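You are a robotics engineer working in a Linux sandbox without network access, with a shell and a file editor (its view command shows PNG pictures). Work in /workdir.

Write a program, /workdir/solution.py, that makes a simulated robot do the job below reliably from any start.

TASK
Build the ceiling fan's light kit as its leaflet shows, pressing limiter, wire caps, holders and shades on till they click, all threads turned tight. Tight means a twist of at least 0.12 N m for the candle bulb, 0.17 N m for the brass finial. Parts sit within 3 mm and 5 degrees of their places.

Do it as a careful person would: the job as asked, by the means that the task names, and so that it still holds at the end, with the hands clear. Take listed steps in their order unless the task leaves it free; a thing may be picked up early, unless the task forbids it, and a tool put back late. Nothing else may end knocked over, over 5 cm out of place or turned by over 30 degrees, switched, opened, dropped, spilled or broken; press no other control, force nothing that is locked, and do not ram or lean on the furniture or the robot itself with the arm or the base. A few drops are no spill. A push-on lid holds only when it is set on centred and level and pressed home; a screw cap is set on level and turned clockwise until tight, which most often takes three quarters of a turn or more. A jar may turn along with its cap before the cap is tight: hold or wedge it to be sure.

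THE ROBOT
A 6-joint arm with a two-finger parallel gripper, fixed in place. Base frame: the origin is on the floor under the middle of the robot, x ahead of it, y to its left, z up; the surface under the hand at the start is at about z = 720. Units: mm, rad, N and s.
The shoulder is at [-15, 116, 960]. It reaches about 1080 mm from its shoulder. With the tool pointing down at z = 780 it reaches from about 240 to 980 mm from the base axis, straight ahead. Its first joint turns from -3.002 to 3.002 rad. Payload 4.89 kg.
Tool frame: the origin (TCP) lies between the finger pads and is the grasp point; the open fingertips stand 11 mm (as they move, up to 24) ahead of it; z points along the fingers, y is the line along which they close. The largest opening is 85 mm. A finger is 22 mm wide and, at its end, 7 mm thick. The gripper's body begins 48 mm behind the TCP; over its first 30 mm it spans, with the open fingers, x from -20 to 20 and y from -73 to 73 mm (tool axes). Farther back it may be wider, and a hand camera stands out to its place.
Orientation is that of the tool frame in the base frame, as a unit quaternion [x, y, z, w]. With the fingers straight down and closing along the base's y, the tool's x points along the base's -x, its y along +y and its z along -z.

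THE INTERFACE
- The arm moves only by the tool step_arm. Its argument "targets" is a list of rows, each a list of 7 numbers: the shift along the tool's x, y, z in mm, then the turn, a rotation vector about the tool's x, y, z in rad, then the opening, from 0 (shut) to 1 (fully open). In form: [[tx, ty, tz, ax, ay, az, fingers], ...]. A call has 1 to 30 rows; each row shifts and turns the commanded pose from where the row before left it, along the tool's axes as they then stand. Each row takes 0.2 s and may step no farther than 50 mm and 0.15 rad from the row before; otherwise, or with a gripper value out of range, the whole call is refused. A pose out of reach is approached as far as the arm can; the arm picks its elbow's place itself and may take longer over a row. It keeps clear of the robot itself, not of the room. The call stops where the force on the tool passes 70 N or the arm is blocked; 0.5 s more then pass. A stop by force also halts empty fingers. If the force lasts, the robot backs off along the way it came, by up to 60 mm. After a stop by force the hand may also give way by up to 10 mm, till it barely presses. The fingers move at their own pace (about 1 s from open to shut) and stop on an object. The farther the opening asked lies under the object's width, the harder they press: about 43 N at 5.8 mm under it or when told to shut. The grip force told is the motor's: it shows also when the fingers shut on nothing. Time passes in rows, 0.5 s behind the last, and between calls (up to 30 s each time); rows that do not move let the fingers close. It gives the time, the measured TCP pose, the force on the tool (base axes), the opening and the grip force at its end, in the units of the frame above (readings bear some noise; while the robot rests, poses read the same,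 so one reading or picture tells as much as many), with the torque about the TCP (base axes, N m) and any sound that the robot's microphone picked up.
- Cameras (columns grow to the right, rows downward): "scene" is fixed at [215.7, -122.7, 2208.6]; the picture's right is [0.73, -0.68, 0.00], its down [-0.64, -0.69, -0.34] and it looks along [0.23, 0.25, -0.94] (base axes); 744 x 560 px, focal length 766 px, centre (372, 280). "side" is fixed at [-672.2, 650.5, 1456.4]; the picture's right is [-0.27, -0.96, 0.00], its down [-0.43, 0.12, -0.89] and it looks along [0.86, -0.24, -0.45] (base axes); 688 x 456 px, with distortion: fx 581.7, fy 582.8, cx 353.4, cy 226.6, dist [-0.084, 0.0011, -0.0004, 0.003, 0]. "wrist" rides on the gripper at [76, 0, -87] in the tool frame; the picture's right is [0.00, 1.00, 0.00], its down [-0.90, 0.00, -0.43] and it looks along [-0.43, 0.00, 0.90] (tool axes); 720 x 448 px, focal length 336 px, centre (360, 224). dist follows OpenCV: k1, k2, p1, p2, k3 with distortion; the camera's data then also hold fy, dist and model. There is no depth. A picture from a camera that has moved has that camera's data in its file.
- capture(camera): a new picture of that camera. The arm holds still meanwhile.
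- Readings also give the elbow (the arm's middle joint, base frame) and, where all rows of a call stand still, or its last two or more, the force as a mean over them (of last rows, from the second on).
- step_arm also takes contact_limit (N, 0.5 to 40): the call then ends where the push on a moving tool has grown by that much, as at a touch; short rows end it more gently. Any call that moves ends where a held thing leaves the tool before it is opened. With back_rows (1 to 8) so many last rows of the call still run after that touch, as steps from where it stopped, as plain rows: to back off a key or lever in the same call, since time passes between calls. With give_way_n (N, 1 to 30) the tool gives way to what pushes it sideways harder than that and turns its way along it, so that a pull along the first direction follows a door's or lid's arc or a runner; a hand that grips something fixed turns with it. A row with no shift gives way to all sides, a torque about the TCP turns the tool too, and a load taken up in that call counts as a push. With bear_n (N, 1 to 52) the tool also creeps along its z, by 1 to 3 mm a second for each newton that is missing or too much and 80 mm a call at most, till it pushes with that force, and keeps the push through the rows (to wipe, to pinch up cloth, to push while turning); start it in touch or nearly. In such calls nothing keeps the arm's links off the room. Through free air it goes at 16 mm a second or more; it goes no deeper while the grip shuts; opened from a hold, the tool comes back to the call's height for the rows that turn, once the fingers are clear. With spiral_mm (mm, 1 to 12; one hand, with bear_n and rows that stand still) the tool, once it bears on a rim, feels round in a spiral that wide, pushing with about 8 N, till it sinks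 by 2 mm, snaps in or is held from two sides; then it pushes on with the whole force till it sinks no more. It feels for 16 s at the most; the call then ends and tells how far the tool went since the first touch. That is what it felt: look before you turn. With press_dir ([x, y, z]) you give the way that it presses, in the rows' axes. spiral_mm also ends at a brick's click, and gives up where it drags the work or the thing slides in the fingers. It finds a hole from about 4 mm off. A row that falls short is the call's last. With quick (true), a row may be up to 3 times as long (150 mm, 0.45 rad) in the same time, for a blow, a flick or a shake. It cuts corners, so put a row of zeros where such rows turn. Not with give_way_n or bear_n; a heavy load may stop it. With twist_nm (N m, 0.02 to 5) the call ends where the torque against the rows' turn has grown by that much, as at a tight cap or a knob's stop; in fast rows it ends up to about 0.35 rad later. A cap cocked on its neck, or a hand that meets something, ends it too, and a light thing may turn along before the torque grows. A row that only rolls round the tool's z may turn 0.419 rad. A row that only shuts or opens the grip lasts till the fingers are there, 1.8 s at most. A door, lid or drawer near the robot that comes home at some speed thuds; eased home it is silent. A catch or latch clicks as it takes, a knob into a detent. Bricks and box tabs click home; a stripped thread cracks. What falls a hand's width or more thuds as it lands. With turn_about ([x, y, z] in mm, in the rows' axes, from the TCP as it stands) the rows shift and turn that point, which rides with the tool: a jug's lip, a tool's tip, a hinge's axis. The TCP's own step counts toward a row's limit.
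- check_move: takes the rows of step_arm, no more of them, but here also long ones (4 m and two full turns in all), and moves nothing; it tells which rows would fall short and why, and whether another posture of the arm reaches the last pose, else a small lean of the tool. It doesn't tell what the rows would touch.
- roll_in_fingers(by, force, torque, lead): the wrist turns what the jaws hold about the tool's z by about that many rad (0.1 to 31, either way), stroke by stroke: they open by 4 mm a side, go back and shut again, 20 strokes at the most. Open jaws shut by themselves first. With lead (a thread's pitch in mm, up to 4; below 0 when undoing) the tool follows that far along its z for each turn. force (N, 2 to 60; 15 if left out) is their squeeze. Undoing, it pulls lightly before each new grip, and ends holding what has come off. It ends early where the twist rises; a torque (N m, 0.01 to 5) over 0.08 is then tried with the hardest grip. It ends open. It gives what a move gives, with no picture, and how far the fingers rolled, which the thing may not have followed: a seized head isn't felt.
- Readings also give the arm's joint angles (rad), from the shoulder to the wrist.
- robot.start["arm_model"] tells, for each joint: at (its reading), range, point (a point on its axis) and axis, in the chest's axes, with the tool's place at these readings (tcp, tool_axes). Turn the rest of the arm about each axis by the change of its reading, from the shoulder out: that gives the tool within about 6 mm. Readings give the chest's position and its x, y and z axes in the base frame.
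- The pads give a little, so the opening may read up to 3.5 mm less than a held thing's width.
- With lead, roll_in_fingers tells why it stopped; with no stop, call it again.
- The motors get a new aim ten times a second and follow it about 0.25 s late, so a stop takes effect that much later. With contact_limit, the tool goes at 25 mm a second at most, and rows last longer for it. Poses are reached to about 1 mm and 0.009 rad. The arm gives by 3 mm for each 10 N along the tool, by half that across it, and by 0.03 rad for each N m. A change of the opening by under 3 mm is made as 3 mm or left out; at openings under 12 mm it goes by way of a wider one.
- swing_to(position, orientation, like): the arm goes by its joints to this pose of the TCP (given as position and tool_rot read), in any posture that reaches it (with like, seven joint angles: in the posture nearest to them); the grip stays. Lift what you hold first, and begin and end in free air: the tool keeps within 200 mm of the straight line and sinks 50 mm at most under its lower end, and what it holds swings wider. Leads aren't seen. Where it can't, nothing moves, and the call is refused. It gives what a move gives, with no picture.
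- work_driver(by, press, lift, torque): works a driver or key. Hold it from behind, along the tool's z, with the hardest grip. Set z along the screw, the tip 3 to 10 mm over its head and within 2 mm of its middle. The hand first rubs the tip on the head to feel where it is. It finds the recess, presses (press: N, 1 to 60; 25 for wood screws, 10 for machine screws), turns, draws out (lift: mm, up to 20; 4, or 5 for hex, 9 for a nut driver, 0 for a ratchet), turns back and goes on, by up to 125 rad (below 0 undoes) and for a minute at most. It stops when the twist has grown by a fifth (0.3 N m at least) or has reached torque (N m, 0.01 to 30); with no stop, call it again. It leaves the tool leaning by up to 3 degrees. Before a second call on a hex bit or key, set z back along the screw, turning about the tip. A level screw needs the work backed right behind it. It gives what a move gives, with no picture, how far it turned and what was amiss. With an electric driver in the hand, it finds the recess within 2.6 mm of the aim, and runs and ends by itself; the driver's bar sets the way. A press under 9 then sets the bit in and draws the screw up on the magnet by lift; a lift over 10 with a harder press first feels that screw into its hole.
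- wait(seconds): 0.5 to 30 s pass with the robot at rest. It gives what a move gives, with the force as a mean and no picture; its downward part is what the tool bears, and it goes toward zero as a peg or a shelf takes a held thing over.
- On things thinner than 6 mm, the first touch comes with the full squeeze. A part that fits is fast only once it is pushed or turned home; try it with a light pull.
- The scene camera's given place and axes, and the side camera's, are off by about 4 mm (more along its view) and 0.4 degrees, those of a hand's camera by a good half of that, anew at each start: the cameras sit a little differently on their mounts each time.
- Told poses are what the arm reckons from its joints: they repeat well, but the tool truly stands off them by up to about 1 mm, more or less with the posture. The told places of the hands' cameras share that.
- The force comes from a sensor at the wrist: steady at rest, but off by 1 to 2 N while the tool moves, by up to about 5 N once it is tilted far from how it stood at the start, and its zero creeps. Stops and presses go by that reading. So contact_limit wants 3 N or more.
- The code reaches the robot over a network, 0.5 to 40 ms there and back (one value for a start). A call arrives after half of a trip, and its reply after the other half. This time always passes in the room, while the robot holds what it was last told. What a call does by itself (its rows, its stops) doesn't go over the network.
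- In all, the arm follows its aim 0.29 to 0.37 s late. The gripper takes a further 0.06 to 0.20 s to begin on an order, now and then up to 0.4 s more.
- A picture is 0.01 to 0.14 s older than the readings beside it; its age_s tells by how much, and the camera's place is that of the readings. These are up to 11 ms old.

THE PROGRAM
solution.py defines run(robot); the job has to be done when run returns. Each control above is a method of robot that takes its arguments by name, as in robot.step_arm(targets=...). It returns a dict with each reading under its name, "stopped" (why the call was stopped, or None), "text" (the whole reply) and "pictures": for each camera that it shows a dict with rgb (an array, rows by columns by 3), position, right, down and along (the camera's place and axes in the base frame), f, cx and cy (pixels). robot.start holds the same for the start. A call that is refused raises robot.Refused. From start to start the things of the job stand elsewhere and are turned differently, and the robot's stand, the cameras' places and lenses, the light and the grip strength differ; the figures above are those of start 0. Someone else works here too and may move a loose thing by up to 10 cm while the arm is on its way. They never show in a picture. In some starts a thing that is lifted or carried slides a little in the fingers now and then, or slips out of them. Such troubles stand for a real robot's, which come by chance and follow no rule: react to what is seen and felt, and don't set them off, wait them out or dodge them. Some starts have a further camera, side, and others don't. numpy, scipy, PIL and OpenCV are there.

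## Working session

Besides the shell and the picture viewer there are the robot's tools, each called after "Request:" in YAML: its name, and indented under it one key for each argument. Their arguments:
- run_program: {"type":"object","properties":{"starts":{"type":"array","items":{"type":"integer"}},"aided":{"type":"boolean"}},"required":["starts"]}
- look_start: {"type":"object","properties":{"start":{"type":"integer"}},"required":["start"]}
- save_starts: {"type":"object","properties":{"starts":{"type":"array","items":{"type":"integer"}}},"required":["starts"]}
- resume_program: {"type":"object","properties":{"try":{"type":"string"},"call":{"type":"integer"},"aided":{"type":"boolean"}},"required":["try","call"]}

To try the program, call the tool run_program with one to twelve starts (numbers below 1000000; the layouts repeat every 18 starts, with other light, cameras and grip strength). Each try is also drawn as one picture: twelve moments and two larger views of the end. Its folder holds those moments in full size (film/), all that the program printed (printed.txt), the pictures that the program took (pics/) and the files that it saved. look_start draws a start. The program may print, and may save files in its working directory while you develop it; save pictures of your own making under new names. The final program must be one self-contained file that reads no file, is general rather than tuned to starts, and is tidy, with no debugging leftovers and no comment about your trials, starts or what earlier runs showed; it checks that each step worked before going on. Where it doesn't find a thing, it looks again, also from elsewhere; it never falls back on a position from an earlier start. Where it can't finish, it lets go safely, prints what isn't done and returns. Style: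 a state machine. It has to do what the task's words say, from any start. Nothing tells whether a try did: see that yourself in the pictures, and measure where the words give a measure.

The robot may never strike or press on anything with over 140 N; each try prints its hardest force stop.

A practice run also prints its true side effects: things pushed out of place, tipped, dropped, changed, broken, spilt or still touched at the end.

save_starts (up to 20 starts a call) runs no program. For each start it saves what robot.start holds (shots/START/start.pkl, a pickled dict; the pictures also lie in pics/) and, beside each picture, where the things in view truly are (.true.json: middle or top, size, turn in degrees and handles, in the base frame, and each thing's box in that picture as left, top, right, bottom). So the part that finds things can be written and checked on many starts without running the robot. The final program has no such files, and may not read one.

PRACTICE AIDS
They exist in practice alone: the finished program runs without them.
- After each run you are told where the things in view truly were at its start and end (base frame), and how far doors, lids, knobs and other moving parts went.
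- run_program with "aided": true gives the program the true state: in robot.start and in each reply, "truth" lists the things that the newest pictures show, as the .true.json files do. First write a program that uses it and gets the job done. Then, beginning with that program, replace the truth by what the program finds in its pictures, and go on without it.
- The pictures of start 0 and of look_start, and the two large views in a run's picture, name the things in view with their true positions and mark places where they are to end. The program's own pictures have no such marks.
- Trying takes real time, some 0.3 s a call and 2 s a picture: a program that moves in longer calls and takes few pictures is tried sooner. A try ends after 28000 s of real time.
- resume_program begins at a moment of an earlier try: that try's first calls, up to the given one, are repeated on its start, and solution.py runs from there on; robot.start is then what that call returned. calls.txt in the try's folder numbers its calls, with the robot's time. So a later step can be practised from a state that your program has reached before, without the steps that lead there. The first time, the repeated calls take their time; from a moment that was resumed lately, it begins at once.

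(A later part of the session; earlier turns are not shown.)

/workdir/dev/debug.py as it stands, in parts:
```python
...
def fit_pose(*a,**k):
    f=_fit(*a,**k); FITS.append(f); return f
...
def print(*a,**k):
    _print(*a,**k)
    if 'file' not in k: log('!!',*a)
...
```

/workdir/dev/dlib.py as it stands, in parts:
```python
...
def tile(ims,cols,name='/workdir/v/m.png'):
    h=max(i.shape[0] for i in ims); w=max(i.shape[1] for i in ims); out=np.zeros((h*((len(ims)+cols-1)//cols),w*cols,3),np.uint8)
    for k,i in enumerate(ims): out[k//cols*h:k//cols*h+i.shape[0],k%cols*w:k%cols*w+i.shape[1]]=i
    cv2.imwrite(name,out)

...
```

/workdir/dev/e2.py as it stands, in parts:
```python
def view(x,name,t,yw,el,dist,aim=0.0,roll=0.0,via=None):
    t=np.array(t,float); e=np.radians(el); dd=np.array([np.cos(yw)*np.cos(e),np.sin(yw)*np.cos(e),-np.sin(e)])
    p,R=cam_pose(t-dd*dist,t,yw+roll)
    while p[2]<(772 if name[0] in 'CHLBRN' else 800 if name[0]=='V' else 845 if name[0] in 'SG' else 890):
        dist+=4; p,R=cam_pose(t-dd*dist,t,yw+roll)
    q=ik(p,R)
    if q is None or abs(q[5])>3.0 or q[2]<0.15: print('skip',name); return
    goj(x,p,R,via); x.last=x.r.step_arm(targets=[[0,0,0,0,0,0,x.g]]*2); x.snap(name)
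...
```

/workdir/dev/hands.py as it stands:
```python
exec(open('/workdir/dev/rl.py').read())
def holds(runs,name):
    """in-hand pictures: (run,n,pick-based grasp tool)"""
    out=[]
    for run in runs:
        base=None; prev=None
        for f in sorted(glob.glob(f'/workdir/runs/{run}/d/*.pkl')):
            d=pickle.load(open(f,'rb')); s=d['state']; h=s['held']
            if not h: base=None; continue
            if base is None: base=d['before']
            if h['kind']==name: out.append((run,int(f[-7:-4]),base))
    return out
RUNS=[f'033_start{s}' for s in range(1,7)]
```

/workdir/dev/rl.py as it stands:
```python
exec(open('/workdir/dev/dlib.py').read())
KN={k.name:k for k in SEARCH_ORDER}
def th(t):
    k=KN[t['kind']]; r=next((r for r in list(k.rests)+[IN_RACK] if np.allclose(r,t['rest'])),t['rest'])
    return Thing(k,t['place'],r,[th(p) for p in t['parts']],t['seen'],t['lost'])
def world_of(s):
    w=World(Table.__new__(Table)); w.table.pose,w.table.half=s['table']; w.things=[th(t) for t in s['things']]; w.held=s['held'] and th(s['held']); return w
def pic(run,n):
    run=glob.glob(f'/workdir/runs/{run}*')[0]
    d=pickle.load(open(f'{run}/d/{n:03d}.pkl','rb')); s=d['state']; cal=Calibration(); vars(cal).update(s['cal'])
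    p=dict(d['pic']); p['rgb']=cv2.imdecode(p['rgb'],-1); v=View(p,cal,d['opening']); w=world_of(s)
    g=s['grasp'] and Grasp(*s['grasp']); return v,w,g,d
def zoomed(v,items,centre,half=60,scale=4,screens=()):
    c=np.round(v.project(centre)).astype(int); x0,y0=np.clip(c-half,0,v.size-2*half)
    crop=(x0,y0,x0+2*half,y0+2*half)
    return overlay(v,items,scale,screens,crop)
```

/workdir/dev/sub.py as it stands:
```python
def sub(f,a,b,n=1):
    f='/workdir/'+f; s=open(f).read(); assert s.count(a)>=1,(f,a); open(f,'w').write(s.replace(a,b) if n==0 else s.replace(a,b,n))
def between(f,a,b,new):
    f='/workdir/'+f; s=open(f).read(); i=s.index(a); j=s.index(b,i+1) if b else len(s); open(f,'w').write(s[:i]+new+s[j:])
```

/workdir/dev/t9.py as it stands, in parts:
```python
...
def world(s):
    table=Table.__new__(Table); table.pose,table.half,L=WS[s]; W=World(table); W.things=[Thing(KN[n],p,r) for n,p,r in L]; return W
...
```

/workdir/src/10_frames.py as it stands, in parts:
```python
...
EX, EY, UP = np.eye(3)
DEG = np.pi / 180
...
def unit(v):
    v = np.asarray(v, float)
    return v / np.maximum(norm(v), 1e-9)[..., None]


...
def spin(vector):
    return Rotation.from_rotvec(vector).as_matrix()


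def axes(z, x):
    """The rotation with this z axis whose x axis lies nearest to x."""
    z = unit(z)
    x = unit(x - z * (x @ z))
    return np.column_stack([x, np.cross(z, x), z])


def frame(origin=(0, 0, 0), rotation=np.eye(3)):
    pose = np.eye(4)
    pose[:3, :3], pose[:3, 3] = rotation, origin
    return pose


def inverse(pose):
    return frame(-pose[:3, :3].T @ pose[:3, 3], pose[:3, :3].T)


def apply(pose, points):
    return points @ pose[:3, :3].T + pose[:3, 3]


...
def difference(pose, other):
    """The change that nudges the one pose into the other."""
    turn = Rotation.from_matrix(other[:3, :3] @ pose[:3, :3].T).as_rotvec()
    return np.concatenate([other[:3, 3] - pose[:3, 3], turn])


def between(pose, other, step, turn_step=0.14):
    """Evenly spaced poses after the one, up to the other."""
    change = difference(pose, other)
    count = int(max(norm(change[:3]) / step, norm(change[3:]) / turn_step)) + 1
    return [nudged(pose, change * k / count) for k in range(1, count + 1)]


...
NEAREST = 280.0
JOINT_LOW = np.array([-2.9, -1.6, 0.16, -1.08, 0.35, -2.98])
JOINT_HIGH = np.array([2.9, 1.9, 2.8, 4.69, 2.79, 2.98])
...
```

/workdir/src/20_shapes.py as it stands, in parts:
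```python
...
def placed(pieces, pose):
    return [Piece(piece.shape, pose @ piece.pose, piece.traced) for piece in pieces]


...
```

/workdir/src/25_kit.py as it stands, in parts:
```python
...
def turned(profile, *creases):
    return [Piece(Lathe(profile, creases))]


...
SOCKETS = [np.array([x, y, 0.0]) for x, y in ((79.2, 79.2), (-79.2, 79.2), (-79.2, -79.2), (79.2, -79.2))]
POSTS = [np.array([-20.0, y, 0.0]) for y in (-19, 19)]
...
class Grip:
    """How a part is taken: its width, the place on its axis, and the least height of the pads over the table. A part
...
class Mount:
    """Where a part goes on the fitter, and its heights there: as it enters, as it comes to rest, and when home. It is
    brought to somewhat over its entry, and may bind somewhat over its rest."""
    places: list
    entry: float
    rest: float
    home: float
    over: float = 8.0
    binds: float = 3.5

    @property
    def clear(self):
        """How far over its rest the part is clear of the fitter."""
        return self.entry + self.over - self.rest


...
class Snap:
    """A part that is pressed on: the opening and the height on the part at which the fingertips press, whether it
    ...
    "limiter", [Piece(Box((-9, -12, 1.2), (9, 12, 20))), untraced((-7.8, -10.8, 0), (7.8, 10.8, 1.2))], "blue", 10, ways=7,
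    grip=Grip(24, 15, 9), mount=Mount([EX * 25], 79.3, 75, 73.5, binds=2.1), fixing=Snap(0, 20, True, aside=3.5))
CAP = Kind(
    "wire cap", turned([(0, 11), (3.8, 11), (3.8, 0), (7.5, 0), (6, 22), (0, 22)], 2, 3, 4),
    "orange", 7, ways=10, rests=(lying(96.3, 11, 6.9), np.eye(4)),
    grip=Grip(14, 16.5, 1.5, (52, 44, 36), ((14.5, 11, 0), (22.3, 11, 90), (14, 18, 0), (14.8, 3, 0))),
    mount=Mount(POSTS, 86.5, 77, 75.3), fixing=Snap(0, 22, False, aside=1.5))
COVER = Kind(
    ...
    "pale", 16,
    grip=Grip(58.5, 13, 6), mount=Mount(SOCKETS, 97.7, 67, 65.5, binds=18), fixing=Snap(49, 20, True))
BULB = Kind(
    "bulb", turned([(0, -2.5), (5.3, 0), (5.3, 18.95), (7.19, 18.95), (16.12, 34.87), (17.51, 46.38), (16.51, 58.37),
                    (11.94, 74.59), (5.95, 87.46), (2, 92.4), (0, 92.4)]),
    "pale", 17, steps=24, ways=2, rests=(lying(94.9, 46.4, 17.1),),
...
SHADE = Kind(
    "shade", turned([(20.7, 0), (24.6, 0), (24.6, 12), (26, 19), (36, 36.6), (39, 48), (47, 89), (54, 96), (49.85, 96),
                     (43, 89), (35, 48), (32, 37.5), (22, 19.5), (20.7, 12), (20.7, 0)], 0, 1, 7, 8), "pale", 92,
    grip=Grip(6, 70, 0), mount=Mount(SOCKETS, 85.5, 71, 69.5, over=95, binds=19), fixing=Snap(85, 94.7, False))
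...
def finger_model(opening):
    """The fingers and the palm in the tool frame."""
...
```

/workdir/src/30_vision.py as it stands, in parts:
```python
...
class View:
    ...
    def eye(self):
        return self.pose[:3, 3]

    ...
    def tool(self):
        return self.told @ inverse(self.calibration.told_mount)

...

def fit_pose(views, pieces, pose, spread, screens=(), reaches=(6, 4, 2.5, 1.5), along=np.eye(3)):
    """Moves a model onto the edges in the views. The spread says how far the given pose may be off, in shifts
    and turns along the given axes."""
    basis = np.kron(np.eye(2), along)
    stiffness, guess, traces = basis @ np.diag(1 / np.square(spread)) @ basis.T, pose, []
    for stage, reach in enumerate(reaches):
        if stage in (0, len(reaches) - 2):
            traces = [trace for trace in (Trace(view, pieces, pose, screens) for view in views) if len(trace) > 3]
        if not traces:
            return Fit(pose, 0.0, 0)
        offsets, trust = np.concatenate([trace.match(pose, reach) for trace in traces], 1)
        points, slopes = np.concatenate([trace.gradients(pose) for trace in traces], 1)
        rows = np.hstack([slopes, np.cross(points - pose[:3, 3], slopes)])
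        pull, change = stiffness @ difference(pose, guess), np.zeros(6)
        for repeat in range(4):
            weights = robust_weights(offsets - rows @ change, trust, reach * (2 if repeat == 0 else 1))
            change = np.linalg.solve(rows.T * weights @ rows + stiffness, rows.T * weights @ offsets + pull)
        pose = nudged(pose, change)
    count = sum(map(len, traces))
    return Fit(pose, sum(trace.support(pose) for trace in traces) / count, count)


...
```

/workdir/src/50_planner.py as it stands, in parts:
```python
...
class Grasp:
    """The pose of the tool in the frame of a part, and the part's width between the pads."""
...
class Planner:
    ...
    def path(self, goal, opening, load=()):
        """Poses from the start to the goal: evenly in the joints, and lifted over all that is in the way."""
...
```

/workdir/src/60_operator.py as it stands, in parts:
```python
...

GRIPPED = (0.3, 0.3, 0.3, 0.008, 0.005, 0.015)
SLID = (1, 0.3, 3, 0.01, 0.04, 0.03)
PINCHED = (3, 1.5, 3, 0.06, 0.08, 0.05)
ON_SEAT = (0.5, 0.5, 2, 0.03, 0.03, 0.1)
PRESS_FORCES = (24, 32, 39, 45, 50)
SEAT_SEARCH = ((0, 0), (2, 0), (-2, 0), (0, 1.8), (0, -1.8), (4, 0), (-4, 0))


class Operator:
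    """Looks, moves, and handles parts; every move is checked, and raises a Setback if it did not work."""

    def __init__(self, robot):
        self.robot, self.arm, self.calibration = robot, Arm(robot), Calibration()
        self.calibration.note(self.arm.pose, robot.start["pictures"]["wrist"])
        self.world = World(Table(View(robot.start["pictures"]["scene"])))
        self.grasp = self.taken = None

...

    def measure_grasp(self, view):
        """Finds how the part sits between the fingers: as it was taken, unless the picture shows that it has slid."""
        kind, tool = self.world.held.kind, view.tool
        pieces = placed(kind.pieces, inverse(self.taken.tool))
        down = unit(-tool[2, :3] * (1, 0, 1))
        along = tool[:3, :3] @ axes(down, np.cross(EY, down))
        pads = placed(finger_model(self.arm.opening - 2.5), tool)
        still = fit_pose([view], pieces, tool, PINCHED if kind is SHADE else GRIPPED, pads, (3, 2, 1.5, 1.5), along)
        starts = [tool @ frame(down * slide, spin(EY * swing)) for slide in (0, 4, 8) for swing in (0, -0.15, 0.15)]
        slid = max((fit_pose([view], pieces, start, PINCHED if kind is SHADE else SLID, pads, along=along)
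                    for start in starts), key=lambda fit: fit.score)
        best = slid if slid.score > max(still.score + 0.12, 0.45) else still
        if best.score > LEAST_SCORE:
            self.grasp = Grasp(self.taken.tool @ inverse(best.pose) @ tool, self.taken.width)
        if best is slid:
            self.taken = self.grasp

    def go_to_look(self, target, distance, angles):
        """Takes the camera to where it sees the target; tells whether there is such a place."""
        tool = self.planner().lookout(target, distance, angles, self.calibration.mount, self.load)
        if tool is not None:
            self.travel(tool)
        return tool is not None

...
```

View /workdir/v/m.png

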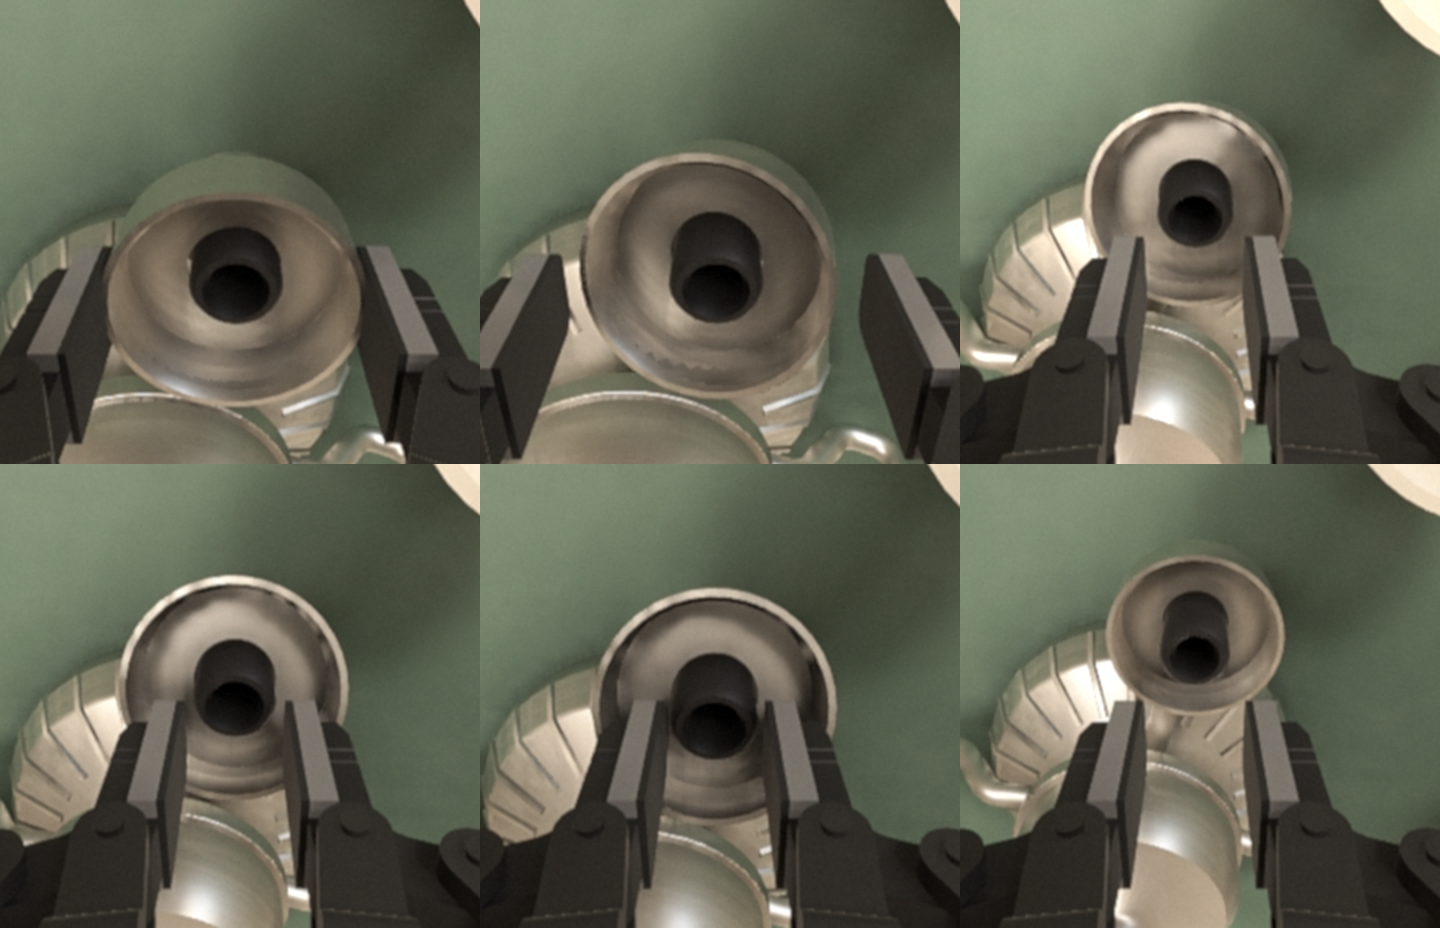

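```bash
cd /workdir
cat dev/dlib.py; ls dev; cat > dev/t20.py <<'EOF'
exec(open('/workdir/dev/hands.py').read())
name=sys.argv[1]; K=KN[name]
for run,n,G in holds(RUNS,name):
    v,w,g,d=pic(run,n); tool=v.tool
    pieces=placed(K.pieces,inverse(G)); down=unit(-tool[2,:3]*(1,0,1)); along=tool[:3,:3]@axes(down,np.cross(EY,down))
    pads=placed(finger_model(d['opening']-2.5),tool)
    still=fit_pose([v],pieces,tool,GRIPPED,pads,(3,2,1.5,1.5),along)
    fs=[fit_pose([v],pieces,tool@frame(down*s,spin(EY*a)),SLID,pads,along=along) for s in (0,4,8) for a in (0,-.15,.15)]
    b=max(fs,key=lambda f:f.score); c=difference(np.eye(4),inverse(tool)@b.pose)
    print(run[-1],n,'%.2f %.2f'%(still.score,b.score),still.count,np.round(np.r_[c[[0,2]],c[4]/DEG],1),end=' | ')
EOF
python3 - <<'EOF'
exec(open('/workdir/dev/sub.py').read())
sub('src/25_kit.py','''turned([(0, -2.5), (5.3, 0), (5.3, 18.95), (7.19, 18.95), (16.12, 34.87), (17.51, 46.38), (16.51, 58.37),
                    (11.94, 74.59), (5.95, 87.46), (2, 92.4), (0, 92.4)])''','''turned([(0, -2.5), (5.35, 0), (5.35, 18.95), (6.7, 18.95), (11.2, 26), (15.6, 34.6), (16.7, 39), (17.4, 46.4),
                    (16.4, 58.4), (11.85, 74.6), (5.9, 87.5), (2, 92.4), (0, 92.4)])''')
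EOF
python3 dev/t20.py bulb
```

```text
import pickle,glob,sys,time,os
for f in sorted(glob.glob('/workdir/src/[1-9]*.py')): exec(compile(open(f).read(),f,'exec'))
def load(s,run='023'):
    d=pickle.load(open(f'/workdir/runs/{run}_start{s}/survey.pkl','rb')); cal=Calibration()
    for p in d['pics']: cal.told_mounts.append(inverse(p['tool'])@camera_pose(p))
    V=[View(p,cal,p['opening']) for p in d['pics']]
    for v,p in zip(V,d['pics']): v.tag=p['tag']
    T={(t['name'],tuple(t['centre'])):t for p in d['pics'] for t in p['truth']}
    return d,V,list(T.values())
def overlay(view,items,scale=2,screens=(),crop=None):
    im=cv2.resize(view.rgb[...,::-1],None,fx=scale,fy=scale,interpolation=cv2.INTER_CUBIC)
    for pieces,pose in items:
        t=Trace(view,pieces,pose,screens)
        if not len(t): continue
        px,n=t.drawn(pose); o,w=t.match(pose,2.0); g=w*np.exp(-(o/0.9)**2)
        for q,a in zip(px,g): cv2.circle(im,tuple(np.round((q+0.5)*scale*4-2).astype(int)),4,(0,255,0) if a>0.4 else (0,0,255),-1,cv2.LINE_AA,2)
    if crop is not None: im=im[crop[1]*scale:crop[3]*scale,crop[0]*scale:crop[2]*scale]
    return im
def tile(ims,cols,name='/workdir/v/m.png'):
    h=max(i.shape[0] for i in ims); w=max(i.shape[1] for i in ims); out=np.zeros((h*((len(ims)+cols-1)//cols),w*cols,3),np.uint8)
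    for k,i in enumerate(ims): out[k//cols*h:k//cols*h+i.shape[0],k%cols*w:k%cols*w+i.shape[1]]=i
    cv2.imwrite(name,out)

np.set_printoptions(precision=2,suppress=True,linewidth=160)
NAMES={'fan light fitter':FITTER,'hub cover':COVER,'shade holder':HOLDER,'candle bulb':BULB,'glass shade':SHADE,'wire cap':CAP}
def loadcal(s):
    d,V,T=load(s); c=V[0].calibration; c.correction,c.zoom,P=pickle.load(open('/workdir/dev/cals.pkl','rb'))[s]
    table=Table(View(d['scene'])); table.pose[2,3]=P[2,3]
    A=[]
    for v in V[:10]:
        g=table.grid(20).reshape(-1,3); g=g[v.shows(g)]; A.append(chroma(v.sample(v.smooth,v.project(g)[None])[0]))
    c.table_tint=np.median(np.concatenate(A),0)
    return d,V,T,table,P
cal0.pkl
cal0b.pkl
cal0c.pkl
cals.pkl
debug.py
dlib.py
e1.py
e10.py
e11.py
e12.py
e13.py
e14.py
e2.py
e3.py
e30.py
e31.py
e34.py
e35.py
e36.py
e37.py
e38.py
e4.py
e4lib.py
e5.py
e6.py
e7.py
e8.py
e9.py
ev.py
geo_fit.py
geo_fit2.py
geo_fit3.py
geo_parts.py
geo_parts2.py
geo_parts3.py
grid.py
hands.py
ins.py
kin.py
lg.sh
mont.py
plotlay.py
rl.py
s1.py
slides.py
sub.py
t1.py
t10.py
t11.py
t2.py
t3.py
t4.py
t5.py
t6.py
t7.py
t8.py
t9.py
tw.py
vis.py
worlds.pkl
x.py
xlib.py
1 83 0.63 0.64 132 [-0.   0.3 -0.5] | 1 84 0.64 0.65 132 [-0.   0.2 -0.2] | 1 90 0.73 0.76 140 [ 0.3  0.7 -1.7] | 1 91 0.70 0.74 140 [ 0.5  1.1 -2.9] | 1 97 0.44 0.55 7 [-0.4  1.8 -0.5] | 1 100 0.38 0.58 115 [ 1.   2.3 -5.7] | 1 101 0.38 0.59 115 [ 0.3  2.3 -4.3] | 1 105 0.71 0.72 158 [-0.1 -0.3  0.6] | 1 108 0.41 0.59 114 [-0.7  1.9 -1.4] | 1 109 0.45 0.52 115 [-0.7  0.9  1.6] | 2 76 0.51 0.64 129 [ 0.3  1.4 -1.3] | 2 77 0.56 0.65 129 [ 0.3  1.4 -1.4] | 2 83 0.54 0.76 128 [ 0.1  1.8 -1.4] | 2 84 0.56 0.70 128 [ 0.1  1.7 -1.3] | 2 85 0.55 0.69 128 [-0.1  1.7 -1. ] | 2 91 0.52 0.57 129 [ 1.1  1.4 -4.9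] | 2 92 0.41 0.49 129 [ 0.4  0.9 -2.4] | 2 100 0.85 0.87 167 [-0.8  0.8  1.6] | 2 103 0.57 0.72 117 [ 0.2  1.7 -2. ] | 2 104 0.56 0.49 116 [ 0.4  2.8 -2.7] | 3 79 0.56 0.60 130 [ 1.   0.1 -2.3] | 3 80 0.51 0.56 130 [ 1.2  0.  -2.6] | 3 89 0.50 0.55 121 [ 0.6  0.4 -1.5] | 3 90 0.52 0.62 121 [ 0.8  0.6 -2.4] | 3 96 0.79 0.82 154 [-0.1 -0.5  1.1] | 3 99 0.56 0.65 117 [-1.1  0.9  1.7] | 3 100 0.48 0.60 116 [ 0.8  1.3 -4.6] | 3 101 0.39 0.54 117 [ 1.6  3.  -9.3] | 3 102 0.39 0.46 117 [-1.1  0.7  2.5] | 3 108 0.81 0.81 151 [-0.1 -0.2  0.2] | 3 111 0.59 0.63 115 [-0.6  0.3  1.3] | 3 112 0.51 0.56 115 [  2.    3.8 -10.8] | 4 82 0.57 0.62 152 [ 0.5  1.  -2.1] | 4 83 0.52 0.53 152 [ 1.   1.6 -4.2] | 4 84 0.54 0.58 152 [ 0.4  0.8 -1.9] | 4 90 0.53 0.60 134 [ 0.2  1.2 -1. ] | 4 91 0.42 0.51 137 [ 0.6  1.3 -1.6] | 4 97 0.57 0.64 144 [ 0.2  1.  -1.2] | 4 98 0.48 0.55 141 [ 2.1  2.  -7.3] | 4 104 0.50 0.50 168 [ 0.2 -0.6 -0.7] | 4 107 0.27 0.57 122 [ 0.4  2.4 -0.1] | 4 108 0.26 0.53 124 [0.2 2.3 0.4] | 5 78 0.57 0.65 148 [ 0.7  1.1 -2.2] | 5 79 0.56 0.63 150 [ 0.7  1.1 -2.1] | 5 90 0.52 0.57 152 [ 0.9  0.8 -1.7] | 5 91 0.52 0.57 151 [ 1.1  0.8 -2.1] | 5 97 0.66 0.71 145 [ 0.5  0.6 -1.7] | 5 98 0.59 0.63 145 [ 0.6  0.6 -1.7] | 5 104 0.57 0.59 177 [ 0.2 -0.2 -0.2] | 5 107 0.49 0.55 123 [-0.8  0.5  1.5] | 5 108 0.56 0.62 123 [-0.7  0.5  1.3] | 5 109 0.51 0.67 121 [ 0.6  1.9 -4.7] | 
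```

```bash
cd /workdir && cat > dev/t21.py <<'EOF'
exec(open('/workdir/dev/hands.py').read())
K=KN['bulb']; H={(r[-1],n):G for r,n,G in holds(RUNS,'bulb')}; ims=[]
for s,n in (('1',90),('1',101),('4',107),('3',112)):
    v,w,g,d=pic('033_start'+s,n); P=v.tool@inverse(H[s,n]); pads=placed(finger_model(d['opening']-2.5),v.tool)
    ims.append(zoomed(v,[(K.pieces,P)],apply(P,UP*36),half=110,scale=3,screens=pads))
tile(ims,2)
EOF
python3 dev/t21.py
```

```text
(no output)
```

View /workdir/v/m.png

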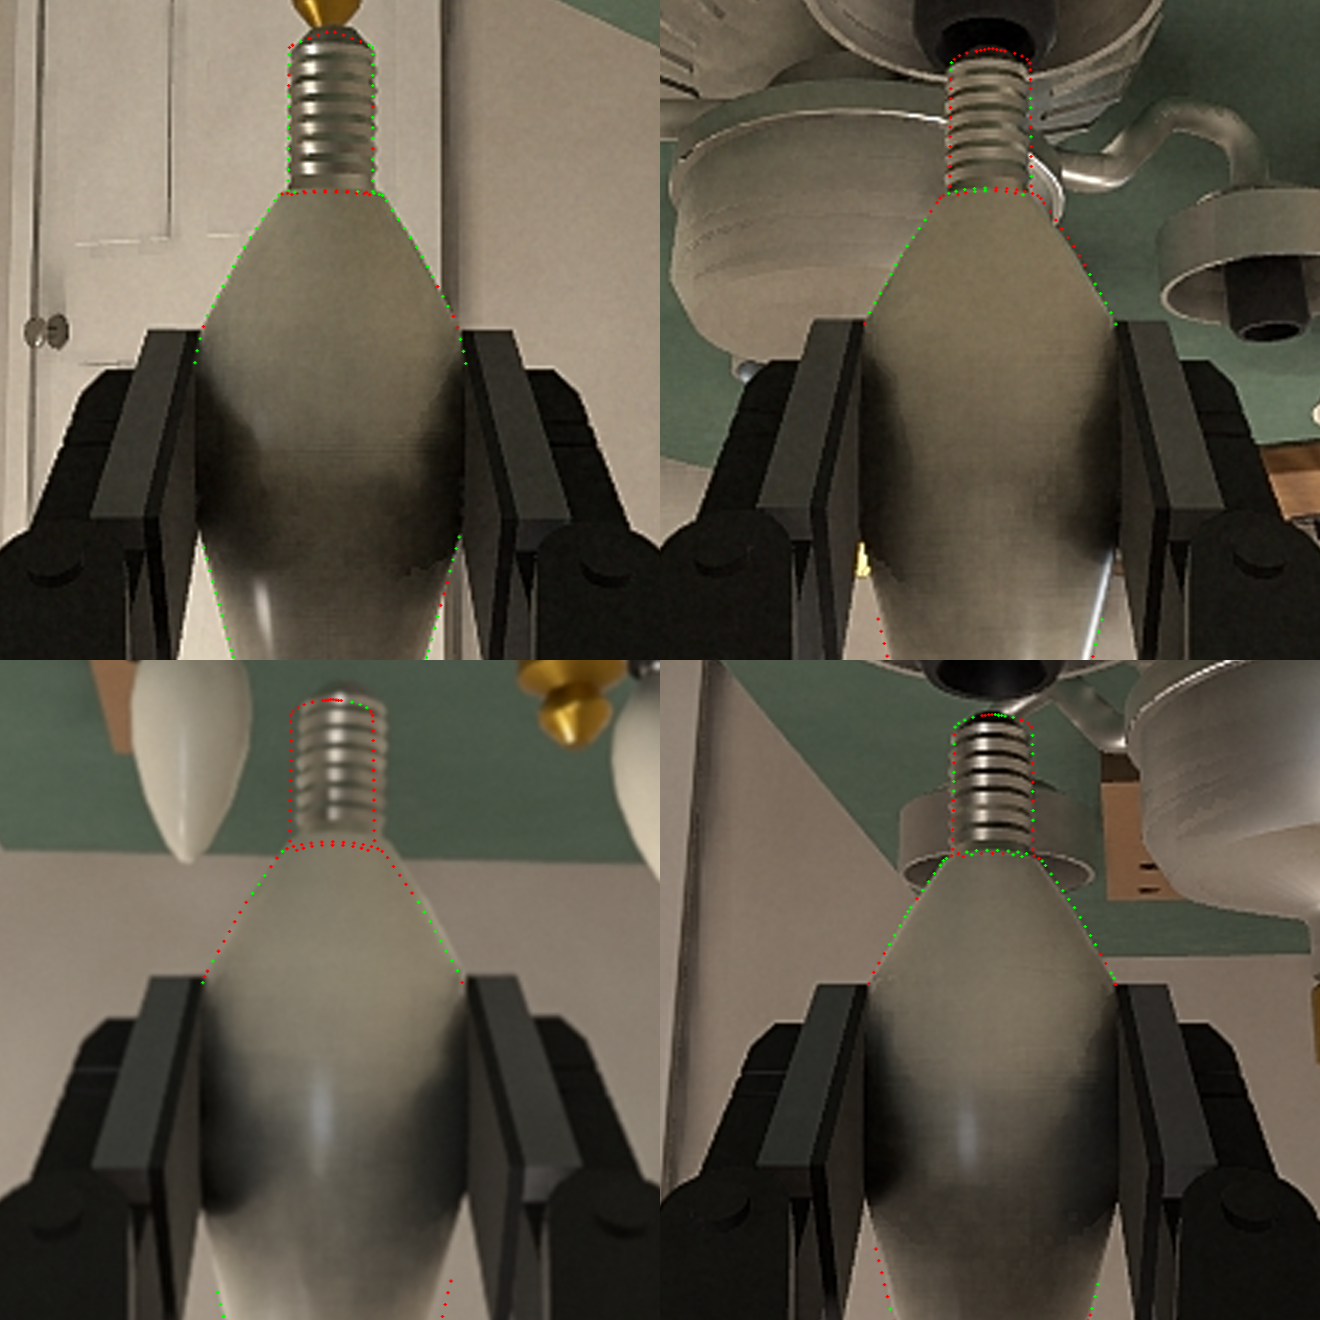

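```bash
cd /workdir && cat > /tmp/ed.py <<'EOF'
exec(open('/workdir/dev/sub.py').read())
sub('src/10_frames.py','JOINT_LOW = np.array([-2.9, -1.6,','JOINT_LOW = np.array([-2.9, -0.25,')
# kit
sub('src/25_kit.py','''    brought to somewhat over its entry, and may bind somewhat over its rest."""''','''    brought to somewhat over its entry, may bind somewhat over its rest, and may feel so far round for its way in."""''')
sub('src/25_kit.py','''    binds: float = 3.5
''','''    binds: float = 3.5
    feels: float = 5.5
''')
sub('src/25_kit.py','mount=Mount(POSTS, 86.5, 77, 75.3)','mount=Mount(POSTS, 86.5, 77, 75.3, feels=3)')
sub('src/25_kit.py','79.3, 75, 73.5, binds=2.1), fixing=Snap(0, 20, True, aside=3.5))','79.3, 75, 73.5, binds=2.1, feels=3),\n    fixing=Snap(0, 20, True, aside=3.5))')
sub('src/25_kit.py','grip=Grip(58.5, 13, 6), mount=Mount(SOCKETS, 97.7, 67, 65.5, binds=18), fixing=Snap(49, 20, True))','grip=Grip(58.5, 12, 3), mount=Mount(SOCKETS, 97.7, 67, 65.5, binds=18), fixing=Snap(23.6, 4, True))')
sub('src/25_kit.py','(7.5, 0), (6, 22), (0, 22)]','(7.4, 0), (5.9, 21.6), (0, 21.6)]')
# operator
between('src/60_operator.py','GRIPPED =','class Operator','''GRIPPED = (0.3, 0.3, 0.3, 0.008, 0.005, 0.015)
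SLID = (0.3, 0.5, 3, 0.03, 0.005, 0.015)
SWUNG = (1, 0.3, 3, 0.01, 0.04, 0.03)
PINCHED = (3, 1.5, 3, 0.06, 0.08, 0.05)
ON_SEAT = (0.5, 0.5, 2, 0.03, 0.03, 0.1)
PRESS_FORCES = (24, 32, 39, 45, 50)
SEAT_SEARCH = ((0, 0), (2.6, 0), (-2.6, 0), (5.2, 0), (-5.2, 0), (0, 1.8), (0, -1.8))


''')
between('src/60_operator.py','    def measure_grasp','    def go_to_look','''    def measure_grasp(self, view):
        """Finds how the part sits between the fingers: as it was taken, unless the picture shows that it has slid.
        The camera cannot tell whether a part that it sees from the side has swung."""
        part, tool = self.world.held, view.tool
        pieces = placed(part.kind.pieces, inverse(self.taken.tool))
        down = unit(-tool[2, :3] * (1, 0, 1))
        along = tool[:3, :3] @ axes(down, np.cross(EY, down))
        pads = placed(finger_model(self.arm.opening - 2.5), tool)
        firm, loose = (PINCHED, PINCHED) if part.kind is SHADE else (GRIPPED, SWUNG if part.upright else SLID)
        still = fit_pose([view], pieces, tool, firm, pads, (3, 2, 1.5, 1.5), along)
        starts = [tool @ frame(down * slide, spin(EY * swing))
                  for slide in (0, 4, 8) for swing in ((0, -0.15, 0.15) if part.upright else (0,))]
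        slid = max((fit_pose([view], pieces, start, loose, pads, along=along) for start in starts), key=score_of)
        best = slid if slid.score > max(still.score + 0.15, 0.45) and slid.count > 20 else still
        if best.score > LEAST_SCORE:
            self.grasp = Grasp(self.taken.tool @ inverse(best.pose) @ tool, self.taken.width)
        if best is slid:
            self.taken = self.grasp

''')
sub('src/30_vision.py','''def fit_pose(''','''def score_of(fit):
    return fit.score


def fit_pose(''')
EOF
python3 /tmp/ed.py; cat > dev/t20.py <<'EOF'
exec(open('/workdir/dev/hands.py').read())
TN={'finial':'brass finial','cover':'hub cover','holder':'shade holder','bulb':'candle bulb','shade':'glass shade','wire cap':'wire cap','limiter':'wattage limiter'}
runs=sorted(os.path.basename(p) for p in glob.glob(f'/workdir/runs/{sys.argv[1]}*'))
_f=fit_pose; F=[]
def fit_pose(*a,**k): f=_f(*a,**k); F.append(f); return f
for name in sys.argv[2:]:
  K=KN[name]; S=[]; print('\n==',name)
  for run,n,G in holds(runs,name):
    v,w,g,d=pic(run,n); o=Operator.__new__(Operator); o.world=w; o.taken=o.grasp=Grasp(G,g.width); o.arm=type('A',(),dict(opening=d['opening']))
    F.clear(); o.measure_grasp(v); b=max(F[1:],key=score_of); S.append(F[0].score)
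    c=difference(np.eye(4),inverse(v.tool)@b.pose)
    if b.score>F[0].score+.1: print(run[9:],n,'%.2f %.2f'%(F[0].score,b.score),F[0].count,np.round(np.r_[c[:3],c[3:]/DEG],1),'SLID' if o.taken is o.grasp else '')
  print(np.percentile(S,[0,10,50,90]))
EOF
python3 dev/t20.py 033 bulb 'wire cap' finial limiter cover holder
```

```text
== bulb
1 97 0.44 0.54 7 [-0.   0.   1.1 -0.1 -0.   0. ] 
4 107 0.27 0.45 122 [ 0.9 -0.   1.  -1.1 -0.1  1.4] SLID
4 108 0.26 0.46 124 [ 0.9  0.   0.9 -0.8 -0.   1. ] SLID
[0.26 0.39 0.53 0.69]

== wire cap
[0.47 0.62 0.75 0.92]

== finial
[0.45 0.47 0.57 0.64]

== limiter
1 20 0.56 0.72 52 [-1.  -0.   1.3 -0.1  0.6  0.4] SLID
1 23 0.70 0.83 52 [-0.5  0.1  1.1 -0.1  1.1  0.3] 
2 20 0.63 0.75 51 [-0.8  0.   1.3 -0.   0.7  0. ] 
5 21 0.57 0.74 52 [-1.   0.   0.3 -0.   1.7  0. ] SLID
5 22 0.54 0.74 54 [-1.3  0.   0.2 -0.   2.7 -0.1] SLID
6 25 0.47 0.58 51 [-1.2  0.1  1.8 -0.2  0.1  0.4] 
6 26 0.48 0.66 52 [-0.7  0.   1.7 -0.1 -0.5  0.1] SLID
6 27 0.47 0.66 52 [-0.9  0.   1.7 -0.1 -0.3  0.2] SLID
[0.47 0.48 0.57 0.68]

== cover
[0.65 0.65 0.68 0.71]

== holder
[0.48 0.5  0.58 0.65]
```

```bash
cd /workdir && grep -n "JOINT_LOW =" src/10_frames.py && grep -n "feels\|Snap(23" src/25_kit.py && sed -n 1,14p src/60_operator.py && grep -n "score_of" src/*.py
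```

```text
107:JOINT_LOW = np.array([-2.9, -0.25, 0.16, -1.08, 0.35, -2.98])
72:    feels: float = 5.5
126:    grip=Grip(24, 15, 9), mount=Mount([EX * 25], 79.3, 75, 73.5, binds=2.1, feels=3),
132:    mount=Mount(POSTS, 86.5, 77, 75.3, feels=3), fixing=Snap(0, 22, False, aside=1.5))
146:    grip=Grip(58.5, 12, 3), mount=Mount(SOCKETS, 97.7, 67, 65.5, binds=18), fixing=Snap(23.6, 4, True))


# -------------------------------------------------------------------------------------------- operator

GRIPPED = (0.3, 0.3, 0.3, 0.008, 0.005, 0.015)
SLID = (0.3, 0.5, 3, 0.03, 0.005, 0.015)
SWUNG = (1, 0.3, 3, 0.01, 0.04, 0.03)
PINCHED = (3, 1.5, 3, 0.06, 0.08, 0.05)
ON_SEAT = (0.5, 0.5, 2, 0.03, 0.03, 0.1)
PRESS_FORCES = (24, 32, 39, 45, 50)
SEAT_SEARCH = ((0, 0), (2.6, 0), (-2.6, 0), (5.2, 0), (-5.2, 0), (0, 1.8), (0, -1.8))


class Operator:
src/30_vision.py:159:def score_of(fit):
src/60_operator.py:62:        slid = max((fit_pose([view], pieces, start, loose, pads, along=along) for start in starts), key=score_of)
```

```bash
cd /workdir && cat > dev/t22.py <<'EOF'
exec(open('/workdir/dev/hands.py').read())
K=KN['limiter']; ims=[]
for run,n,G in holds(RUNS,'limiter'):
    if (run[-1],n) in (('1',20),('5',22),('6',26)):
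        v,w,g,d=pic(run,n); P=v.tool@inverse(G); pads=placed(finger_model(d['opening']-2.5),v.tool)
        ims.append(zoomed(v,[(K.pieces,P)],apply(P,UP*10),half=50,scale=5,screens=pads))
tile(ims,3)
EOF
python3 dev/t22.py
```

```text
(no output)
```

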